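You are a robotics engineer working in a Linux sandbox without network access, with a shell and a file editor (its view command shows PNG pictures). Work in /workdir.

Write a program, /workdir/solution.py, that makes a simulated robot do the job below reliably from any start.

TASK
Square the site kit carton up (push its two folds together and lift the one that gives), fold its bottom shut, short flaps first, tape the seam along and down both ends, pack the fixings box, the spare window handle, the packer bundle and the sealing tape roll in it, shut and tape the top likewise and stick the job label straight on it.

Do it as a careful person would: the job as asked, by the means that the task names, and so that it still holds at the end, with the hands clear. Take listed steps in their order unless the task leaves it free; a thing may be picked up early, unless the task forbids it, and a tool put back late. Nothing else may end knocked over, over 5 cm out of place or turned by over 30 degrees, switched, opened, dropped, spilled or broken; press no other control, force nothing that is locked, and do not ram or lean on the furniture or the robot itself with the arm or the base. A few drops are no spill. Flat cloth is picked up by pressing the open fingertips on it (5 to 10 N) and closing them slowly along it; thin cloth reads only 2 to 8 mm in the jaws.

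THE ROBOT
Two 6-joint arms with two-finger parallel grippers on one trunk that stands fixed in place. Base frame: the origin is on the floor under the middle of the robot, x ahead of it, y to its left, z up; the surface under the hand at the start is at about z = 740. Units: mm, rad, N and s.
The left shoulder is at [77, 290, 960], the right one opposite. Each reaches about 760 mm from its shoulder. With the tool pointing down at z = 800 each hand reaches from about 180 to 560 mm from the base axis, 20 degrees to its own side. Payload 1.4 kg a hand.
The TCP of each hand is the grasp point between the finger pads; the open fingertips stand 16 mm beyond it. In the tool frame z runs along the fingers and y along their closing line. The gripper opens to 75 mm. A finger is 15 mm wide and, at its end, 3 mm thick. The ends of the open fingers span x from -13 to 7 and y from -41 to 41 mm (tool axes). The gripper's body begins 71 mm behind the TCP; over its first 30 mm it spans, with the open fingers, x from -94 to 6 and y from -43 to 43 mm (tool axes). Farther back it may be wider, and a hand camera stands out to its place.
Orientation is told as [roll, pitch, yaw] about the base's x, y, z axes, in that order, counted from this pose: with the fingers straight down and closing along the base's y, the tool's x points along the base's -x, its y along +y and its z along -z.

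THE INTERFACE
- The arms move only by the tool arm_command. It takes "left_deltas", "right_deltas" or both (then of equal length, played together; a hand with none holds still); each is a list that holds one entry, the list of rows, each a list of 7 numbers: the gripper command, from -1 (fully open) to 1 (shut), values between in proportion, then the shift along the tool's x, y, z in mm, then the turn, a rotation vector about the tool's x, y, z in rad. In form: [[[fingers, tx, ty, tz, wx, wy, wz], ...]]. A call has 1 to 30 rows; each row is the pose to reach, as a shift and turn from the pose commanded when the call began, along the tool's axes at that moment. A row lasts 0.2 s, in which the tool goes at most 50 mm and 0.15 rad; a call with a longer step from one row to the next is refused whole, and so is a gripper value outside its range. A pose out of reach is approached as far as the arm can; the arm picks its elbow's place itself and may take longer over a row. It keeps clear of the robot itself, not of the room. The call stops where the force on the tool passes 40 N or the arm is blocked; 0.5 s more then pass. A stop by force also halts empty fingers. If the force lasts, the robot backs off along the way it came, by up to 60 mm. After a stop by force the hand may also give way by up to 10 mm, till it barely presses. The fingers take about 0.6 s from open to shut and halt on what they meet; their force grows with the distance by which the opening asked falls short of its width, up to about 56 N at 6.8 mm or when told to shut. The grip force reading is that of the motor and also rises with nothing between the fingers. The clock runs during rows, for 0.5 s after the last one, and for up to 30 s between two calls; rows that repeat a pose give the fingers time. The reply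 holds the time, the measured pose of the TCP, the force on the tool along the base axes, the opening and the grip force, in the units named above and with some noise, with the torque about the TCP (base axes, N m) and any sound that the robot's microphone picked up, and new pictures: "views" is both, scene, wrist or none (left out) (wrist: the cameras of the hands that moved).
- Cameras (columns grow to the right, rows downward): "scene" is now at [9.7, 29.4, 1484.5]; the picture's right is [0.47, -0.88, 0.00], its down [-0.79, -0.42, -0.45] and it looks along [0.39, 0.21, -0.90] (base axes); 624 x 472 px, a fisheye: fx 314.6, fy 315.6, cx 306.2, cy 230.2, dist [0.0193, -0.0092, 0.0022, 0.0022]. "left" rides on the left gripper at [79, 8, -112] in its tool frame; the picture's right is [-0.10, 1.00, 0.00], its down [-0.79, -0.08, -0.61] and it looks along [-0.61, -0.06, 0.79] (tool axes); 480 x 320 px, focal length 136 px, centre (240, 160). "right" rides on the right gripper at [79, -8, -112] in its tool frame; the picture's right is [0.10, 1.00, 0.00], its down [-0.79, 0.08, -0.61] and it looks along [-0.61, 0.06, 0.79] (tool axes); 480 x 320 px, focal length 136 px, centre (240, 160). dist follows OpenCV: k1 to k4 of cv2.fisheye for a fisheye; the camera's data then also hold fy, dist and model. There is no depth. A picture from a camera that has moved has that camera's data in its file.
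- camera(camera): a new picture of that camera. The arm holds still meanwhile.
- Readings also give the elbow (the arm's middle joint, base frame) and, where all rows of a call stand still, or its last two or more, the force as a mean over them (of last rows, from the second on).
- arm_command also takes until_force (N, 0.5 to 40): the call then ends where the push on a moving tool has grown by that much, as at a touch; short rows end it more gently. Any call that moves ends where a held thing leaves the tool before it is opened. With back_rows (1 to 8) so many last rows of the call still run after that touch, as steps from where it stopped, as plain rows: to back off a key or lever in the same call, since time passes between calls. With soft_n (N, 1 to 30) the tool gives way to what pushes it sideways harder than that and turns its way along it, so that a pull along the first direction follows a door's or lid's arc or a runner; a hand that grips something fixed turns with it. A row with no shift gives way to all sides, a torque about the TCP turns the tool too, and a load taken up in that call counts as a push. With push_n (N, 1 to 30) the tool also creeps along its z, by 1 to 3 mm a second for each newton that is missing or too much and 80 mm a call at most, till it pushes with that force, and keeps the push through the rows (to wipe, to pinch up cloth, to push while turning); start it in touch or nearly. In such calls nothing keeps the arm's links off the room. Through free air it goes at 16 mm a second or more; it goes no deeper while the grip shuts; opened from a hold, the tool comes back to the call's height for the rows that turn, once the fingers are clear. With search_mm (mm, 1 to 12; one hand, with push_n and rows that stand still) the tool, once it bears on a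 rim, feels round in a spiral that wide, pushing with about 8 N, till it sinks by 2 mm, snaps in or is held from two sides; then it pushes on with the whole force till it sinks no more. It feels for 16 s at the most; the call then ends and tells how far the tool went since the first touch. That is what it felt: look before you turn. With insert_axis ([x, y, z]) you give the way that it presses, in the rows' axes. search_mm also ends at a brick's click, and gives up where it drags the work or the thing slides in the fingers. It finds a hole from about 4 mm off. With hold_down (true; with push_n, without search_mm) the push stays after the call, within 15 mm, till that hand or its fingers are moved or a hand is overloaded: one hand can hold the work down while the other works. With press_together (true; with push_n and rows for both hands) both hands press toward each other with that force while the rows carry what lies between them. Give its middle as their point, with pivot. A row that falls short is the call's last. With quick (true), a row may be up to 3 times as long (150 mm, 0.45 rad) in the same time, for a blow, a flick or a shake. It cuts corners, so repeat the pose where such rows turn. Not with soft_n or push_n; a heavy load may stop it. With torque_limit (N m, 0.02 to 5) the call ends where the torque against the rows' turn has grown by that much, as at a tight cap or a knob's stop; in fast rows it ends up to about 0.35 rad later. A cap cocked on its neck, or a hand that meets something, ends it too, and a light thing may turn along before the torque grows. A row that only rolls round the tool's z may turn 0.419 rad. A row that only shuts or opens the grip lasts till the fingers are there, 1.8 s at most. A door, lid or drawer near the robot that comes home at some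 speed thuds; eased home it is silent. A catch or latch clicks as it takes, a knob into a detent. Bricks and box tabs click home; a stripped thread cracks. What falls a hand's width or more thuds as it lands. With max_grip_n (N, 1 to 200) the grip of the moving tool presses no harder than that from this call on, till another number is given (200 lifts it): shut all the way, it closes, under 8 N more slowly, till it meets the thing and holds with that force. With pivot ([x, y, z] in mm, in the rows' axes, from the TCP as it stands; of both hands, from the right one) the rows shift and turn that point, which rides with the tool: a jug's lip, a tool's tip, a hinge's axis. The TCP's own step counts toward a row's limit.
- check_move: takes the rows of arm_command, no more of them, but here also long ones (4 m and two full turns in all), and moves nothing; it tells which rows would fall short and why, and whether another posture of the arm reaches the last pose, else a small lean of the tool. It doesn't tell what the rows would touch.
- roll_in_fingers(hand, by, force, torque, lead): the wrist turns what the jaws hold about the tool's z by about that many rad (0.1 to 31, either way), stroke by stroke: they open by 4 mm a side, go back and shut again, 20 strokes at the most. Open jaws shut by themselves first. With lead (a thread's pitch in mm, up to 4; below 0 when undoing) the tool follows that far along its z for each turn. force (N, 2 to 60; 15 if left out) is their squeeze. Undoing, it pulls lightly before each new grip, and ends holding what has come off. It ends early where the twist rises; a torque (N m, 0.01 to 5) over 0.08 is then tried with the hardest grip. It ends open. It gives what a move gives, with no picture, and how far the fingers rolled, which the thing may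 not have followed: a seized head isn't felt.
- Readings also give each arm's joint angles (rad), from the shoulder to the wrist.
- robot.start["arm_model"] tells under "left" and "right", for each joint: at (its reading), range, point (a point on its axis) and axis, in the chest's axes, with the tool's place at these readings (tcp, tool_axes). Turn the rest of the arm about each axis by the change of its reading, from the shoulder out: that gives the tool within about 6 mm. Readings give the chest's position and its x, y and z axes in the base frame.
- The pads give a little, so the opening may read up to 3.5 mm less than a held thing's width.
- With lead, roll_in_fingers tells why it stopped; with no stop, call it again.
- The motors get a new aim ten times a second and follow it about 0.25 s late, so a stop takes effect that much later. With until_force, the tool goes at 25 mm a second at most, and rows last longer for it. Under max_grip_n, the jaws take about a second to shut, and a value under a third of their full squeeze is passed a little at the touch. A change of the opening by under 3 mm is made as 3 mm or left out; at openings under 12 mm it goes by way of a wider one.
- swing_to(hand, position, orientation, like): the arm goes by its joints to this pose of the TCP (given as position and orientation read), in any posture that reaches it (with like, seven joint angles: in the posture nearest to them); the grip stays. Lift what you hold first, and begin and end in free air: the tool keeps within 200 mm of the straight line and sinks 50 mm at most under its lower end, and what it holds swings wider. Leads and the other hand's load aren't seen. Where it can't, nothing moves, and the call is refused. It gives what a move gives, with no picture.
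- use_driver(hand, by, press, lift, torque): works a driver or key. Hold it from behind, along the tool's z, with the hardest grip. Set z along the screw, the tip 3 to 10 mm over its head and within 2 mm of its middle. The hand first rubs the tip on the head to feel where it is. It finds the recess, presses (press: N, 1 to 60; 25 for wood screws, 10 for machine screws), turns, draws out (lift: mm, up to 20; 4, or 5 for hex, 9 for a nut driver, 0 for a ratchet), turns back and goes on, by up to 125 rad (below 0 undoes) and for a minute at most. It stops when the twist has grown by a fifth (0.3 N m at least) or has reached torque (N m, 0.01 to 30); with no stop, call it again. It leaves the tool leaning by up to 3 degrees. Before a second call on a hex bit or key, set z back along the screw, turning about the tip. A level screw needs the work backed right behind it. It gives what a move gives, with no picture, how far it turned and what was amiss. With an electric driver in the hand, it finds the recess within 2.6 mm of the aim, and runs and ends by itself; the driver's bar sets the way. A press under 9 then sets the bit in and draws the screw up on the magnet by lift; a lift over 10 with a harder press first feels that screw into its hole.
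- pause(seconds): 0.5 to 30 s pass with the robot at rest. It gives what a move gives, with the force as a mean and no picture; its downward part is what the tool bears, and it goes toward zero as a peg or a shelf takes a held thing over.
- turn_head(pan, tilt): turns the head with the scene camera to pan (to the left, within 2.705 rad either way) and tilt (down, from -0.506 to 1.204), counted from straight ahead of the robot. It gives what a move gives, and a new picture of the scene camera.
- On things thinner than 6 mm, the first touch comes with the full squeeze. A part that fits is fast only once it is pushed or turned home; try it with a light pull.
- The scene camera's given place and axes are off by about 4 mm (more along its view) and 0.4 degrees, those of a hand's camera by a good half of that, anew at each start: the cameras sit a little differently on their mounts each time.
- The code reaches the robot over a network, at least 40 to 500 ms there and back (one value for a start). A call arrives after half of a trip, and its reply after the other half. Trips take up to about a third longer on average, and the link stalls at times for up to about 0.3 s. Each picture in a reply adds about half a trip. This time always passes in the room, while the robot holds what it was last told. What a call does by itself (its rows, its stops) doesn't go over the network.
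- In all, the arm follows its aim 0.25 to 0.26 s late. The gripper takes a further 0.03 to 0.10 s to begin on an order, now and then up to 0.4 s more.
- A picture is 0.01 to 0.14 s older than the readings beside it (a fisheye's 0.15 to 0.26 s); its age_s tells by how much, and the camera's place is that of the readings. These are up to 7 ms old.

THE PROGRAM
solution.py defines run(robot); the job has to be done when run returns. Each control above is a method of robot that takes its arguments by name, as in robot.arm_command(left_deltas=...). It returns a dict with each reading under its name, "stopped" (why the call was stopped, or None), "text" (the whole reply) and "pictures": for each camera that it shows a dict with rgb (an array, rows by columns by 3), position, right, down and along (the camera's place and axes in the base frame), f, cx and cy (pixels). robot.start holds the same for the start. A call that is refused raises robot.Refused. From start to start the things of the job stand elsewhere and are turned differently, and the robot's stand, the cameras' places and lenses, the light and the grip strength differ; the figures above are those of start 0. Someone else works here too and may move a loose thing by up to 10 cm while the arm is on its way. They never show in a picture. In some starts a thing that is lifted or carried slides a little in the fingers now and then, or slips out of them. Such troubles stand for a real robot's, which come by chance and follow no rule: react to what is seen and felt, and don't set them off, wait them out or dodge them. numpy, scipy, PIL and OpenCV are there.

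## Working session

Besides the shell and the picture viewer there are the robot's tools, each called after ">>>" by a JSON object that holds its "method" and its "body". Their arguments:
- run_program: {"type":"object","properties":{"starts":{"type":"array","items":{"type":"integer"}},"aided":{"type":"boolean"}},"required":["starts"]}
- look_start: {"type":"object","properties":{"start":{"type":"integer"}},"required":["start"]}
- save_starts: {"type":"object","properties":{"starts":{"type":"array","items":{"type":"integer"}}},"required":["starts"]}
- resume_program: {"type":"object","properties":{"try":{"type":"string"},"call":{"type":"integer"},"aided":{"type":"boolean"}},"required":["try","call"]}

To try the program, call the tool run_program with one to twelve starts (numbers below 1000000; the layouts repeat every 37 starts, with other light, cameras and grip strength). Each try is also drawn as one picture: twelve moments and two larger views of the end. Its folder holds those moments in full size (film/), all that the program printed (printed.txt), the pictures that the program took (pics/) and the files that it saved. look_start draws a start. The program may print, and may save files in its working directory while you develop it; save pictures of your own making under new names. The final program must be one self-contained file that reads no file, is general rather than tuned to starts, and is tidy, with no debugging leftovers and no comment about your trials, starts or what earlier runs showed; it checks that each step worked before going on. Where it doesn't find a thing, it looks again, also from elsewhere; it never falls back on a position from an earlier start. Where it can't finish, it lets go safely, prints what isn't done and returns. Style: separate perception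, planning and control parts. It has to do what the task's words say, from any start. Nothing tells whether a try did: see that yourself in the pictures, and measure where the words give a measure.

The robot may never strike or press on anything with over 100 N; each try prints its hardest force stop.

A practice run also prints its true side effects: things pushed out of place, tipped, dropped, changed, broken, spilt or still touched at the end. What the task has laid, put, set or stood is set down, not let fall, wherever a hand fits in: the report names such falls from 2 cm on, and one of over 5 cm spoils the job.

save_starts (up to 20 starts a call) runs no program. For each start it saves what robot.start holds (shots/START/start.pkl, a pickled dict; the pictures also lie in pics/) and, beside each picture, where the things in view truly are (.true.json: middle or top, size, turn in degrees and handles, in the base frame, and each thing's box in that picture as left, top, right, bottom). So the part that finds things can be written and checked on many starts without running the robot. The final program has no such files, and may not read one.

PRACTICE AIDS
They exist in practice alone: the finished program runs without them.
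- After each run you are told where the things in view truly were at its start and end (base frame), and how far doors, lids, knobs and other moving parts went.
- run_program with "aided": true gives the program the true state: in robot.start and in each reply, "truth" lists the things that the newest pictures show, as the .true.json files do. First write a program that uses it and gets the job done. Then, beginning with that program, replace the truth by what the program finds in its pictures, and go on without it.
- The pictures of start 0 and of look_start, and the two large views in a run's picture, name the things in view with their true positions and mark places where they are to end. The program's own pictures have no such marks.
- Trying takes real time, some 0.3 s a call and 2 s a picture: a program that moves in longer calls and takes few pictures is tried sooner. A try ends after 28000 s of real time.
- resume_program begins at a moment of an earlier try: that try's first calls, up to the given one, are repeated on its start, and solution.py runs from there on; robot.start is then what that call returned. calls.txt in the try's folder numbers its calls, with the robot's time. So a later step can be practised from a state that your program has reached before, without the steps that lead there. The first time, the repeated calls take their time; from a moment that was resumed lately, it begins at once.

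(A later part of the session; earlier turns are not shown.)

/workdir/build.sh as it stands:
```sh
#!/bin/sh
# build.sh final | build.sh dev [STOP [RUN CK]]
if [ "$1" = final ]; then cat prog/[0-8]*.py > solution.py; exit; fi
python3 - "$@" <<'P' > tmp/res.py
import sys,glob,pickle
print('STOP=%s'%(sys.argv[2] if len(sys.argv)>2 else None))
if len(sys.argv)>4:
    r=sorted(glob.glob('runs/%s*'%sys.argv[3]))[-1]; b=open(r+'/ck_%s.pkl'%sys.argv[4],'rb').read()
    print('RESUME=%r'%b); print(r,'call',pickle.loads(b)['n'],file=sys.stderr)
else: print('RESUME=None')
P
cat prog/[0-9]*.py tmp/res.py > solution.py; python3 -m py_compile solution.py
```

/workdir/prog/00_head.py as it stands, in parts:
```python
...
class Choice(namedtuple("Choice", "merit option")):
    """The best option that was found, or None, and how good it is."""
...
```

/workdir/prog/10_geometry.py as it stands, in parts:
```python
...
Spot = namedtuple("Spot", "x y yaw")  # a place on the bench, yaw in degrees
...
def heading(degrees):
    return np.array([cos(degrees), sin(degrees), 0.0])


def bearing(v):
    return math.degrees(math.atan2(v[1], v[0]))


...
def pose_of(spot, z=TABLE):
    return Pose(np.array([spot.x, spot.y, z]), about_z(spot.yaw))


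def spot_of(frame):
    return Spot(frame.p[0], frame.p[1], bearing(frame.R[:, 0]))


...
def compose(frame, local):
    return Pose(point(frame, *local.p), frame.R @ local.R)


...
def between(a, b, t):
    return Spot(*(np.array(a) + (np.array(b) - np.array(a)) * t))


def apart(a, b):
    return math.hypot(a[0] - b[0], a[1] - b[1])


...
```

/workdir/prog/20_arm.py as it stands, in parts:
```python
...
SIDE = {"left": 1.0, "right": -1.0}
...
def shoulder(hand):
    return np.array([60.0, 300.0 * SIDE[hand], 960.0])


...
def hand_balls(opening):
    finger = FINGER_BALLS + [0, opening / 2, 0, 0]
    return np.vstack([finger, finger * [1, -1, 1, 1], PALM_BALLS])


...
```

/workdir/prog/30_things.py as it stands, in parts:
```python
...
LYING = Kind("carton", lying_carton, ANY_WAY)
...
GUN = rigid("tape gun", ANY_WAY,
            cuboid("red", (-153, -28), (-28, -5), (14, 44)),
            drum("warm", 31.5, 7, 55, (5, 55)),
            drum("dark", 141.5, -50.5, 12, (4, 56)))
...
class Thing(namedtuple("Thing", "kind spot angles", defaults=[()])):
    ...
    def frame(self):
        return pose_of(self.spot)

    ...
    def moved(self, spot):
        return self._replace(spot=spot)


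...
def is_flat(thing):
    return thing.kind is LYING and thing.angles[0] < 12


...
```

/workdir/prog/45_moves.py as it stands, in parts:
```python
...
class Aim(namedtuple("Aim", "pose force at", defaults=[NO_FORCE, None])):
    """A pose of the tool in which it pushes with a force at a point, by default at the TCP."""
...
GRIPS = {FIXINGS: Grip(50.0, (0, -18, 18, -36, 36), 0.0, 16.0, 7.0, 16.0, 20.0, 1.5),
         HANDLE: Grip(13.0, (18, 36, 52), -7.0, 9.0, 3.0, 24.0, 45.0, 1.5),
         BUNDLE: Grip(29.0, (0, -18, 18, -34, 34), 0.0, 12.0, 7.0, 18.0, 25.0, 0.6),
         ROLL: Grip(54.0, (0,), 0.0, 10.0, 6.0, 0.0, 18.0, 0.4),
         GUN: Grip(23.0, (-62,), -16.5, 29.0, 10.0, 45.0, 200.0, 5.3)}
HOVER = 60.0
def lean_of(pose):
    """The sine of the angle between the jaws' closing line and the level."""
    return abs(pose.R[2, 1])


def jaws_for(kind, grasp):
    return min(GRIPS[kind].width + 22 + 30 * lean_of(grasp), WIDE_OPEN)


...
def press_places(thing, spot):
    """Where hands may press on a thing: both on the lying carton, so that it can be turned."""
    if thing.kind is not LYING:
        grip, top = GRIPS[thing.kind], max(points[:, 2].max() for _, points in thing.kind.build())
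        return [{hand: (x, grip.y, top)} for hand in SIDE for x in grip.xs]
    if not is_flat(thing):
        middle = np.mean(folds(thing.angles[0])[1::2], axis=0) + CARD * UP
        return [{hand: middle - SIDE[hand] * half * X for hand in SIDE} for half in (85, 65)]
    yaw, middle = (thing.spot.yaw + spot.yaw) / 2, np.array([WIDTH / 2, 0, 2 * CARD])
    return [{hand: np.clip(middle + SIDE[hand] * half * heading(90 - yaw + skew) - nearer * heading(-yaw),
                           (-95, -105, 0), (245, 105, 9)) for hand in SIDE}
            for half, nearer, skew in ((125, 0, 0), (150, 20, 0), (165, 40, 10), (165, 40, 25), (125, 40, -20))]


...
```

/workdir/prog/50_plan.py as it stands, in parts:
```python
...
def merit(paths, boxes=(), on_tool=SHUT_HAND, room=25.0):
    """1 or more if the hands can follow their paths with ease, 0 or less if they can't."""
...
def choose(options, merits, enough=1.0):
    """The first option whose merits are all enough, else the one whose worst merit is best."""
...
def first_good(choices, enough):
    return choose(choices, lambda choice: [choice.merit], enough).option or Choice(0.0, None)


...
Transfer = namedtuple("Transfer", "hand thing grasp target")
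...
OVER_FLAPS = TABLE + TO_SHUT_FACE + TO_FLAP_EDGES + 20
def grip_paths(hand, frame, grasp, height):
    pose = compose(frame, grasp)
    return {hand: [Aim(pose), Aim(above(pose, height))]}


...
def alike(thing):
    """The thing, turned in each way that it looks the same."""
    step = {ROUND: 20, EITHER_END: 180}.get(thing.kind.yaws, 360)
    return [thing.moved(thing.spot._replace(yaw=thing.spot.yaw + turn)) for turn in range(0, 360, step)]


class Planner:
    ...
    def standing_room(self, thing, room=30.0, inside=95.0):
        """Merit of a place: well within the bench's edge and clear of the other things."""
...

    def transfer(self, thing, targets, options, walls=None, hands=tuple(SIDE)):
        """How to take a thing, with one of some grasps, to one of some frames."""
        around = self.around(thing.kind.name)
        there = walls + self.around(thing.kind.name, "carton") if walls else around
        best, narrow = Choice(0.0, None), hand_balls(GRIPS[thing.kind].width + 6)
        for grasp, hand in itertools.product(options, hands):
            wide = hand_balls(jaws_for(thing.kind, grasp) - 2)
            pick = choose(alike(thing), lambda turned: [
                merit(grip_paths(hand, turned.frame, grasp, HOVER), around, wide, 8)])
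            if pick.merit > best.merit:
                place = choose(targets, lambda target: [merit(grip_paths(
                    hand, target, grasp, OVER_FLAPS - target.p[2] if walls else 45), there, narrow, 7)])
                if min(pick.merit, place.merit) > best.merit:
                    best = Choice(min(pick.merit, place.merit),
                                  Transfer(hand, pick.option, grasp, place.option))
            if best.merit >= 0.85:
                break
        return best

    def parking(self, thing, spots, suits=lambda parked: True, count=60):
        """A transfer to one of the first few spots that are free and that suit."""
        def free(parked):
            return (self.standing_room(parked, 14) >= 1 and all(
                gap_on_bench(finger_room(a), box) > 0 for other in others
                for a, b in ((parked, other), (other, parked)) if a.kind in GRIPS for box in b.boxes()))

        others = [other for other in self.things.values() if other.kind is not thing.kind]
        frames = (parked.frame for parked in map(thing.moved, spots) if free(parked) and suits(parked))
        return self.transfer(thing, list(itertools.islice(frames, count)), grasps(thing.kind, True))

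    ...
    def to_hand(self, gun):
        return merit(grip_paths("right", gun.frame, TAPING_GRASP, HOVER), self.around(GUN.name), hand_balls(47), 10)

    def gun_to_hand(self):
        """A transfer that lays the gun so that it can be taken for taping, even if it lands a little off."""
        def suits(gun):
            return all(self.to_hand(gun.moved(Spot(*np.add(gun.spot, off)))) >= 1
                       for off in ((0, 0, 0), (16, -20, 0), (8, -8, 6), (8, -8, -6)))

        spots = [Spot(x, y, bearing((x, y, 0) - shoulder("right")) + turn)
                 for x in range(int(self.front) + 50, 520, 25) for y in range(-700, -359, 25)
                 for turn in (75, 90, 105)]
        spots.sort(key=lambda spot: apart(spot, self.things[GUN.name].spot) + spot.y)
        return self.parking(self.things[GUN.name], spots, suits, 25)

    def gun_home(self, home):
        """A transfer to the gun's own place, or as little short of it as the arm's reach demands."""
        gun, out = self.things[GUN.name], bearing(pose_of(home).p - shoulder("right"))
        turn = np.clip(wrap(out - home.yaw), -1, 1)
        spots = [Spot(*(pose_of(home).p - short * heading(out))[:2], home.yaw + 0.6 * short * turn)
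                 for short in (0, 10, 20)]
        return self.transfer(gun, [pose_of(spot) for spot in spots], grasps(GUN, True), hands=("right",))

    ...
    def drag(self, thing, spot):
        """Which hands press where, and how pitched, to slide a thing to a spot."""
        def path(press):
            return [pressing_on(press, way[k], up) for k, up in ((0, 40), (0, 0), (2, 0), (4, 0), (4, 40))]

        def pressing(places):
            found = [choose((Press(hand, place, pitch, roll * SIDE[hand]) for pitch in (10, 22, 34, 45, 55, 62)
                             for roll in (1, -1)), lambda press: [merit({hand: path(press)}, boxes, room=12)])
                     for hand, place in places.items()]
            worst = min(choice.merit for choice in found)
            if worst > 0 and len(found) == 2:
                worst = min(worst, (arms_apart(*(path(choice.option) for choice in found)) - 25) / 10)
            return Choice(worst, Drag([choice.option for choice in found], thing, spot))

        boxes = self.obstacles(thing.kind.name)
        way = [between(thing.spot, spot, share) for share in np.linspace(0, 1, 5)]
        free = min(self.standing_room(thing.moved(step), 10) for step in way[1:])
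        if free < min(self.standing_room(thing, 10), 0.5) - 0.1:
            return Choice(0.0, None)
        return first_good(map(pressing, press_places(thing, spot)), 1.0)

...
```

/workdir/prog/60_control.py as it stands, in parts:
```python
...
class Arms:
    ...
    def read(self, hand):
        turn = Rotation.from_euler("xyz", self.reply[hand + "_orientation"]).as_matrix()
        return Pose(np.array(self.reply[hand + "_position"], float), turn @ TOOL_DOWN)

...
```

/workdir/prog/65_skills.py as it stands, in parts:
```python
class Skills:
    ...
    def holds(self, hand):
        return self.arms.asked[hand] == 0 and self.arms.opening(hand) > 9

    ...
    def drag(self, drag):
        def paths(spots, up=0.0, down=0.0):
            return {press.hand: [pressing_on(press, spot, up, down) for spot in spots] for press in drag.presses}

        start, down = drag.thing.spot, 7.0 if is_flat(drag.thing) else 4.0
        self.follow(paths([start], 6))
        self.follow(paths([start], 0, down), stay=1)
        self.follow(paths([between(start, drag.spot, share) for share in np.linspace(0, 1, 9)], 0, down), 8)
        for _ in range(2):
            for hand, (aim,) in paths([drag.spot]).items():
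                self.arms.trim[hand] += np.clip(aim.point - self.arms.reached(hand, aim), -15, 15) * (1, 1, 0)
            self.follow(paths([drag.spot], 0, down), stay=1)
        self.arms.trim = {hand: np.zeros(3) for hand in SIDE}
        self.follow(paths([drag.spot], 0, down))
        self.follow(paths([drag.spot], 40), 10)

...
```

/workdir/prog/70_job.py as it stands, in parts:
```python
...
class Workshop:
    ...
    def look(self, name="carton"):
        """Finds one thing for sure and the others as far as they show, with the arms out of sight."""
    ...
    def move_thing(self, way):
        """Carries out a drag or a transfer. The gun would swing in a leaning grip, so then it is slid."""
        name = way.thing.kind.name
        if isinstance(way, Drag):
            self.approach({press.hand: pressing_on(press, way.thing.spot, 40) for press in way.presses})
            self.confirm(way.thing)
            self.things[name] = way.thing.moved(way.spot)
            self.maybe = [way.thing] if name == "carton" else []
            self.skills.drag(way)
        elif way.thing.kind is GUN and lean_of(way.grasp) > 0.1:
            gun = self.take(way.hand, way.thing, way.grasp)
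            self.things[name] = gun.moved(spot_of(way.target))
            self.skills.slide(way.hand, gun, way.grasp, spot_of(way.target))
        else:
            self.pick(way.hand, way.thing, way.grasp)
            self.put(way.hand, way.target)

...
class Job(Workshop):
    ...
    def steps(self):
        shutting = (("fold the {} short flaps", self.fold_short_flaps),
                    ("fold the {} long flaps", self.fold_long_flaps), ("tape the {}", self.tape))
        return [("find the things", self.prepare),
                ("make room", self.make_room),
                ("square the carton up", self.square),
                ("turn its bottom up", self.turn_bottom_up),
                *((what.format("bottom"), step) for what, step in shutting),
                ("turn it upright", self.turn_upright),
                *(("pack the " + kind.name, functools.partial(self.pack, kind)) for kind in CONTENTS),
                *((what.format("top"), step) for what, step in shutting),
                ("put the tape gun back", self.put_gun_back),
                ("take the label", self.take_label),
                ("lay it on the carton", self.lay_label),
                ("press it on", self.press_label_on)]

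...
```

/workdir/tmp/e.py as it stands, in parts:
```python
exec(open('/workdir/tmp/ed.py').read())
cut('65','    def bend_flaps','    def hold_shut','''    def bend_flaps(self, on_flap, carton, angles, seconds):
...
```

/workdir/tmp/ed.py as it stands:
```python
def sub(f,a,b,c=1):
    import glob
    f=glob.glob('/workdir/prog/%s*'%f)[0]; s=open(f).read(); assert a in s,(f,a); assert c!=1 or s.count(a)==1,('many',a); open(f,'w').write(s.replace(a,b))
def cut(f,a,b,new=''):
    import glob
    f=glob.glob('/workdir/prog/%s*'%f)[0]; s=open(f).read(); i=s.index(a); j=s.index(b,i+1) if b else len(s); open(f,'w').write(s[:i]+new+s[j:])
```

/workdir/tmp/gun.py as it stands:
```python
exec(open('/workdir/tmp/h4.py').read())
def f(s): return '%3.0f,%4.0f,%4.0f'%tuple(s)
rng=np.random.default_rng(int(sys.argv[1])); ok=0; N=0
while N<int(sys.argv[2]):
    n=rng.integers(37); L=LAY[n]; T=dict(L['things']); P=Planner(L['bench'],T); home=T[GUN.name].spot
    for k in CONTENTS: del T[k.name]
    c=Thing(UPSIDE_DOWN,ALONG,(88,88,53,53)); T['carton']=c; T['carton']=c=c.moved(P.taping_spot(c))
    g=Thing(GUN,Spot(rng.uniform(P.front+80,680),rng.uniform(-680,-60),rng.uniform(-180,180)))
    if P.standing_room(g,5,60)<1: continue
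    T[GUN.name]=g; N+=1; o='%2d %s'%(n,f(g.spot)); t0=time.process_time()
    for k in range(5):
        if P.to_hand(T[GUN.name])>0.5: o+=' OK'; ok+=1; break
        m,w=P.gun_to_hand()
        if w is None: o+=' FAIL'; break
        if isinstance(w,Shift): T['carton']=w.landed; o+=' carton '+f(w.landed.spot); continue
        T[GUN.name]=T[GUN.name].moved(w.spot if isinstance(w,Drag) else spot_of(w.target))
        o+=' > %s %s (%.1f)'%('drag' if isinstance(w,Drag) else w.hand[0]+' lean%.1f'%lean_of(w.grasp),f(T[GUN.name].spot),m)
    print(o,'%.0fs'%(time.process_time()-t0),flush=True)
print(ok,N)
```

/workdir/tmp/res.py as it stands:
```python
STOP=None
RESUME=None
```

```bash
cd /workdir && python3 - <<'E'
exec(open('/workdir/tmp/ed.py').read())
sub('45','''    if thing.kind is not LYING:
        grip, top''','''    if thing.kind is GUN:
        return [{hand: (31.5, 7, 55)} for hand in ("right", "left")]
    if thing.kind is not LYING:
        grip, top''')
sub('65',"start, down = drag.thing.spot, 7.0 if is_flat(drag.thing) else 4.0","start, down = drag.thing.spot, 11.0 if drag.thing.kind is GUN else 7.0 if is_flat(drag.thing) else 4.0")
sub('45','''def jaws_for(''','''def is_slid(kind, grasp):
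    """The gun would swing in a leaning grip, so then it stays on the bench."""
    return kind is GUN and lean_of(grasp) > 0.1


def jaws_for(''')
sub('70','''        """Carries out a drag or a transfer. The gun would swing in a leaning grip, so then it is slid."""
''','''        """Carries out a drag or a transfer."""
''')
sub('70',"elif way.thing.kind is GUN and lean_of(way.grasp) > 0.1:","elif is_slid(way.thing.kind, way.grasp):")
cut('50','    def transfer(self','    def parking(','''    def free_to_slide(self, thing, spot):
        way = [thing.moved(between(thing.spot, spot, share)) for share in np.linspace(0, 1, 5)]
        start, *later = (self.standing_room(step, 10) for step in way)
        return min(later) >= min(start, 0.5) - 0.1

    def transfer(self, thing, targets, options, walls=None, hands=tuple(SIDE)):
        """How to take a thing, with one of some grasps, to one of some frames."""
        def placing(target):
            yield merit(grip_paths(hand, target, grasp, OVER_FLAPS - target.p[2] if walls else 45), there, narrow, 7)
            if is_slid(thing.kind, grasp):
                way = [pose_of(between(thing.spot, spot_of(target), share)) for share in np.linspace(0, 1, 9)]
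                yield merit({hand: [Aim(compose(frame, grasp)) for frame in way]}, around, narrow, 7)
                yield math.inf if self.free_to_slide(thing, spot_of(target)) else 0.0

        around = self.around(thing.kind.name)
        there = walls + self.around(thing.kind.name, "carton") if walls else around
        best, narrow = Choice(0.0, None), hand_balls(GRIPS[thing.kind].width + 6)
        for grasp, hand in itertools.product(options, hands):
            wide = hand_balls(jaws_for(thing.kind, grasp) - 2)
            pick = choose(alike(thing), lambda turned: [
                merit(grip_paths(hand, turned.frame, grasp, HOVER), around, wide, 8)])
            if pick.merit > best.merit:
                place = choose(targets, placing)
                if min(pick.merit, place.merit) > best.merit:
                    best = Choice(min(pick.merit, place.merit),
                                  Transfer(hand, pick.option, grasp, place.option))
            if best.merit >= 0.85:
                break
        return best

''')
sub('50','''        free = min(self.standing_room(thing.moved(step), 10) for step in way[1:])
        if free < min(self.standing_room(thing, 10), 0.5) - 0.1:
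''','''        if not self.free_to_slide(thing, spot):
''')
cut('50','    def gun_to_hand(','    def gun_home(','''    def gun_nearer(self):
        gun = self.things[GUN.name]
        way = bearing((400 - gun.spot.x, -450 - gun.spot.y, 0))
        spots = [Spot(*(gun.frame.p + far * heading(way + turn))[:2], gun.spot.yaw)
                 for far in (130, 80) for turn in (0, 20, -20, 40, -40, 60)]
        return first_good((self.drag(gun, spot) for spot in spots), 0.5)

    def gun_to_hand(self):
        """A transfer that lays the gun so that it can be taken for taping, even if it lands a
        little off, or else a drag that brings it nearer."""
        def suits(gun):
            return all(self.to_hand(gun.moved(Spot(*np.add(gun.spot, off)))) >= 1
                       for off in ((0, 0, 0), (16, -20, 0), (8, -8, 6), (8, -8, -6)))

        spots = [Spot(x, y, bearing((x, y, 0) - shoulder("right")) + turn)
                 for x in range(int(self.front) + 50, 520, 25) for y in range(-700, -359, 25)
                 for turn in (75, 90, 105)]
        spots.sort(key=lambda spot: apart(spot, self.things[GUN.name].spot) + spot.y)
        best = self.parking(self.things[GUN.name], spots, suits, 25)
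        return best if best.option else self.gun_nearer()

''')
E
grep -c . tmp/pl.out; grep "FAIL\|LEFT" tmp/pl.out | cut -c1-220; grep "^31\|^29\|^12\|^ 8" tmp/pl.out | cut -c1-200;  OMP_NUM_THREADS=1 python3 tmp/gun.py 0 120 | grep "drag\|FAIL\|120$" | cut -c1-150
```

```text
37
 8 fr265 F 401,-276,-67 f(15/0) w(15/0) p(18/18) s(0/0) drag 400,-225,-70(3.3) up 360,  20,-90(1.0 30/30) T >F360,-160,-19(0.8) !!0.5 t 1 5 2 5
12 fr265 F 463,-284,-80 f(0/0) p(0/0) s(0/0) w(15/0) w(0/0) drag 380,-200,-80(3.6) up 375,   0,-80(1.1 30/30) T >F390,-100,-14(1.8) t 3 1 2 1
29 fr268 F 410,-272,-107 f(8/8) w(0/0) p(0/0) s(0/0) drag 380,-225,-80(3.7) up 390, -20,-90(1.0 42/30) T >F375,-120,-14(1.7) t 1 4 3 2
31 fr220 F 391,-267,  6 f(0/0) w(0/0) s(0/0) drag 380, -75,-70(1.8) drag 355,-225,-110(3.0) drag 355,-225,-100(2.7) up 375, -20,-90(1.1 52/30) T >F405,-120,-19(1.6) t 1 9 0 1
13 630,-532, 136 > drag 508,-488, 136 (3.4) > r lean0.0 491,-525,  47 (1.2) OK 1s
31 603,-537,-161 > drag 483,-486,-161 (3.8) > r lean0.0 494,-525,  48 (2.1) OK 1s
21 658,-454,-142 > drag 528,-452,-142 (1.7) > r lean0.0 514,-475,  54 (2.2) OK 1s
35 663,-588, 170 > drag 548,-527, 170 (2.7) > r lean0.0 459,-575,  40 (1.3) OK 1s
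26 653,-639, 123 > drag 548,-561, 123 (1.3) > r lean0.2 462,-575,  41 (1.2) OK 1s
30 607,-146, -91 FAIL 0s
35 676,-567, 167 > drag 556,-516, 167 (1.3) > r lean0.0 459,-575,  40 (0.7) OK 1s
18 634,-245, -74 > drag 571,-359, -74 (3.0) OK 0s
24 542,-604, 156 > drag 454,-508, 156 (2.6) > r lean0.0 441,-600,  37 (2.3) OK 1s
19 659,-579, 127 > drag 542,-521, 127 (3.7) > r lean0.2 462,-575,  41 (1.4) OK 1s
31 647,-170,-116 > drag 599,-291,-116 (2.2) > r lean0.0 519,-450,  57 (1.4) OK 1s
24 612,-315,-133 > drag 502,-385,-133 (2.8) > r lean0.0 491,-525,  47 (1.9) OK 1s
 1 656,-664,-113 > drag 556,-581,-113 (3.5) > r lean0.2 407,-575,  37 (1.0) OK 1s
21 612,-573, 127 > drag 499,-507, 127 (3.4) > r lean0.0 489,-525,  47 (1.3) OK 1s
17 654,-633,-177 > drag 549,-557,-177 (1.4) > drag 476,-450,-177 (3.2) > r lean0.0 468,-550,  44 (2.4) OK 1s
10 617,-385,-133 > drag 493,-422,-133 (1.3) > r lean0.0 487,-525,  47 (2.2) OK 1s
119 120
```

```bash
cd /workdir && python3 - <<'E'
exec(open('/workdir/tmp/ed.py').read())
sub('50',"for turn in (0, 20, -20, 40, -40, 60)]","for turn in (0, 20, -20, 40, -40, 60, 80)]")
sub('70','''                ("put the tape gun back", self.put_gun_back),
''','')
sub('70','''("press it on", self.press_label_on)]''','''("press it on", self.press_label_on),
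                ("put the tape gun back", self.put_gun_back)]''')
E
OMP_NUM_THREADS=1 python3 tmp/pl.py 8 11 15 22 33 34 > tmp/pl.out & OMP_NUM_THREADS=1 python3 tmp/pl.py 12 29 31 25 27 28 > tmp/pl2.out; wait; cat tmp/pl.out tmp/pl2.out | grep -c FAIL; cat tmp/pl.out | sed 's/.* T >/>/' | cut -c1-400; cat prog/95_exp.py | head -8; ./build.sh dev
```

```text
0
>420, 120,-19(0.9) t(15/0) L l 30(1.1) t 1 4 2 6 1 4 0 0 4 0
>F422,-100,-19(5.4) !!0.5 t(19/11)437,-600, 36(0.9) E >467,-100,-12(1.2) end 497, -40,-12(1.1) upr 467, -40,-20(1.2) P >437,  40,-20(0.6) 1.0 f(18/0) 1.0 w(18/0) 1.0 p(40/0) 1.1 s(0/0) S T t(30/0) L r 30(1.2) t 1 0 0 4 1 1 3 0 0 0
>F426,   0,-24(5.2) !!0.5 t(37/22)441,-600, 37(2.1) E >471,   0,-12(1.2) end 501,   0,-12(1.1) upr 471,   0,-20(1.2) P >426, 100,-20(0.4) 1.0 f(18/0) 1.0 w(18/0) 1.0 p(40/0) 1.1 s(0/0) S >456, -40,-24(0.9) T t(45/0) L l -45(2.3) t 1 0 0 5 1 1 8 0 0 0
>428, -40,-19(1.4) t(23/22) L >443, -20,  0(1.7) r 60(1.1) t 3 0 0 0 1 0 4 0 0 2
>F424,  20,-24(3.5) !!0.5 t(46/11)439,-600, 37(2.7) E >469,  20,-12(1.1) end 499,   0,-12(1.1) upr 469, -20,-20(1.2) P >454,  80,-20(0.9) 1.0 f(18/0) 0.1 w(18/0) 1.0 p(40/0) 1.1 s(0/0) S >454, -40,-24(0.9) T t(45/0) L l -30(1.2) t 3 0 0 5 1 1 3 1 0 0
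>F422, -60,-19(2.2) t(45/0)442,-600, 37(1.3) E >467,-100,-12(1.4) end 452, -60,-12(1.1) upr 422, -60,-20(1.0) P >407,   0, -3(0.9) 1.0 f(18/0) 1.0 w(18/0) 1.0 p(40/0) 0.7 s(0/0) S >452, -60,-24(0.6) T t(30/0) L l -15(1.1) t 3 1 0 0 1 1 5 0 0 0
TRIES=3
def dev_steps(job): return job.steps()
_follow=Skills.follow
def follow(self,paths,step=6.0,stay=0):
    n=max(len(p) for p in paths.values())
    if SPY.step not in FILM or n<7 or n>15: return _follow(self,paths,step,stay)
    for k in range(0,n,2):
        m=_follow(self,{h:p[min(k,len(p)-1):k+2] for h,p in paths.items()},step,stay if k>=n-2 else 0)
```

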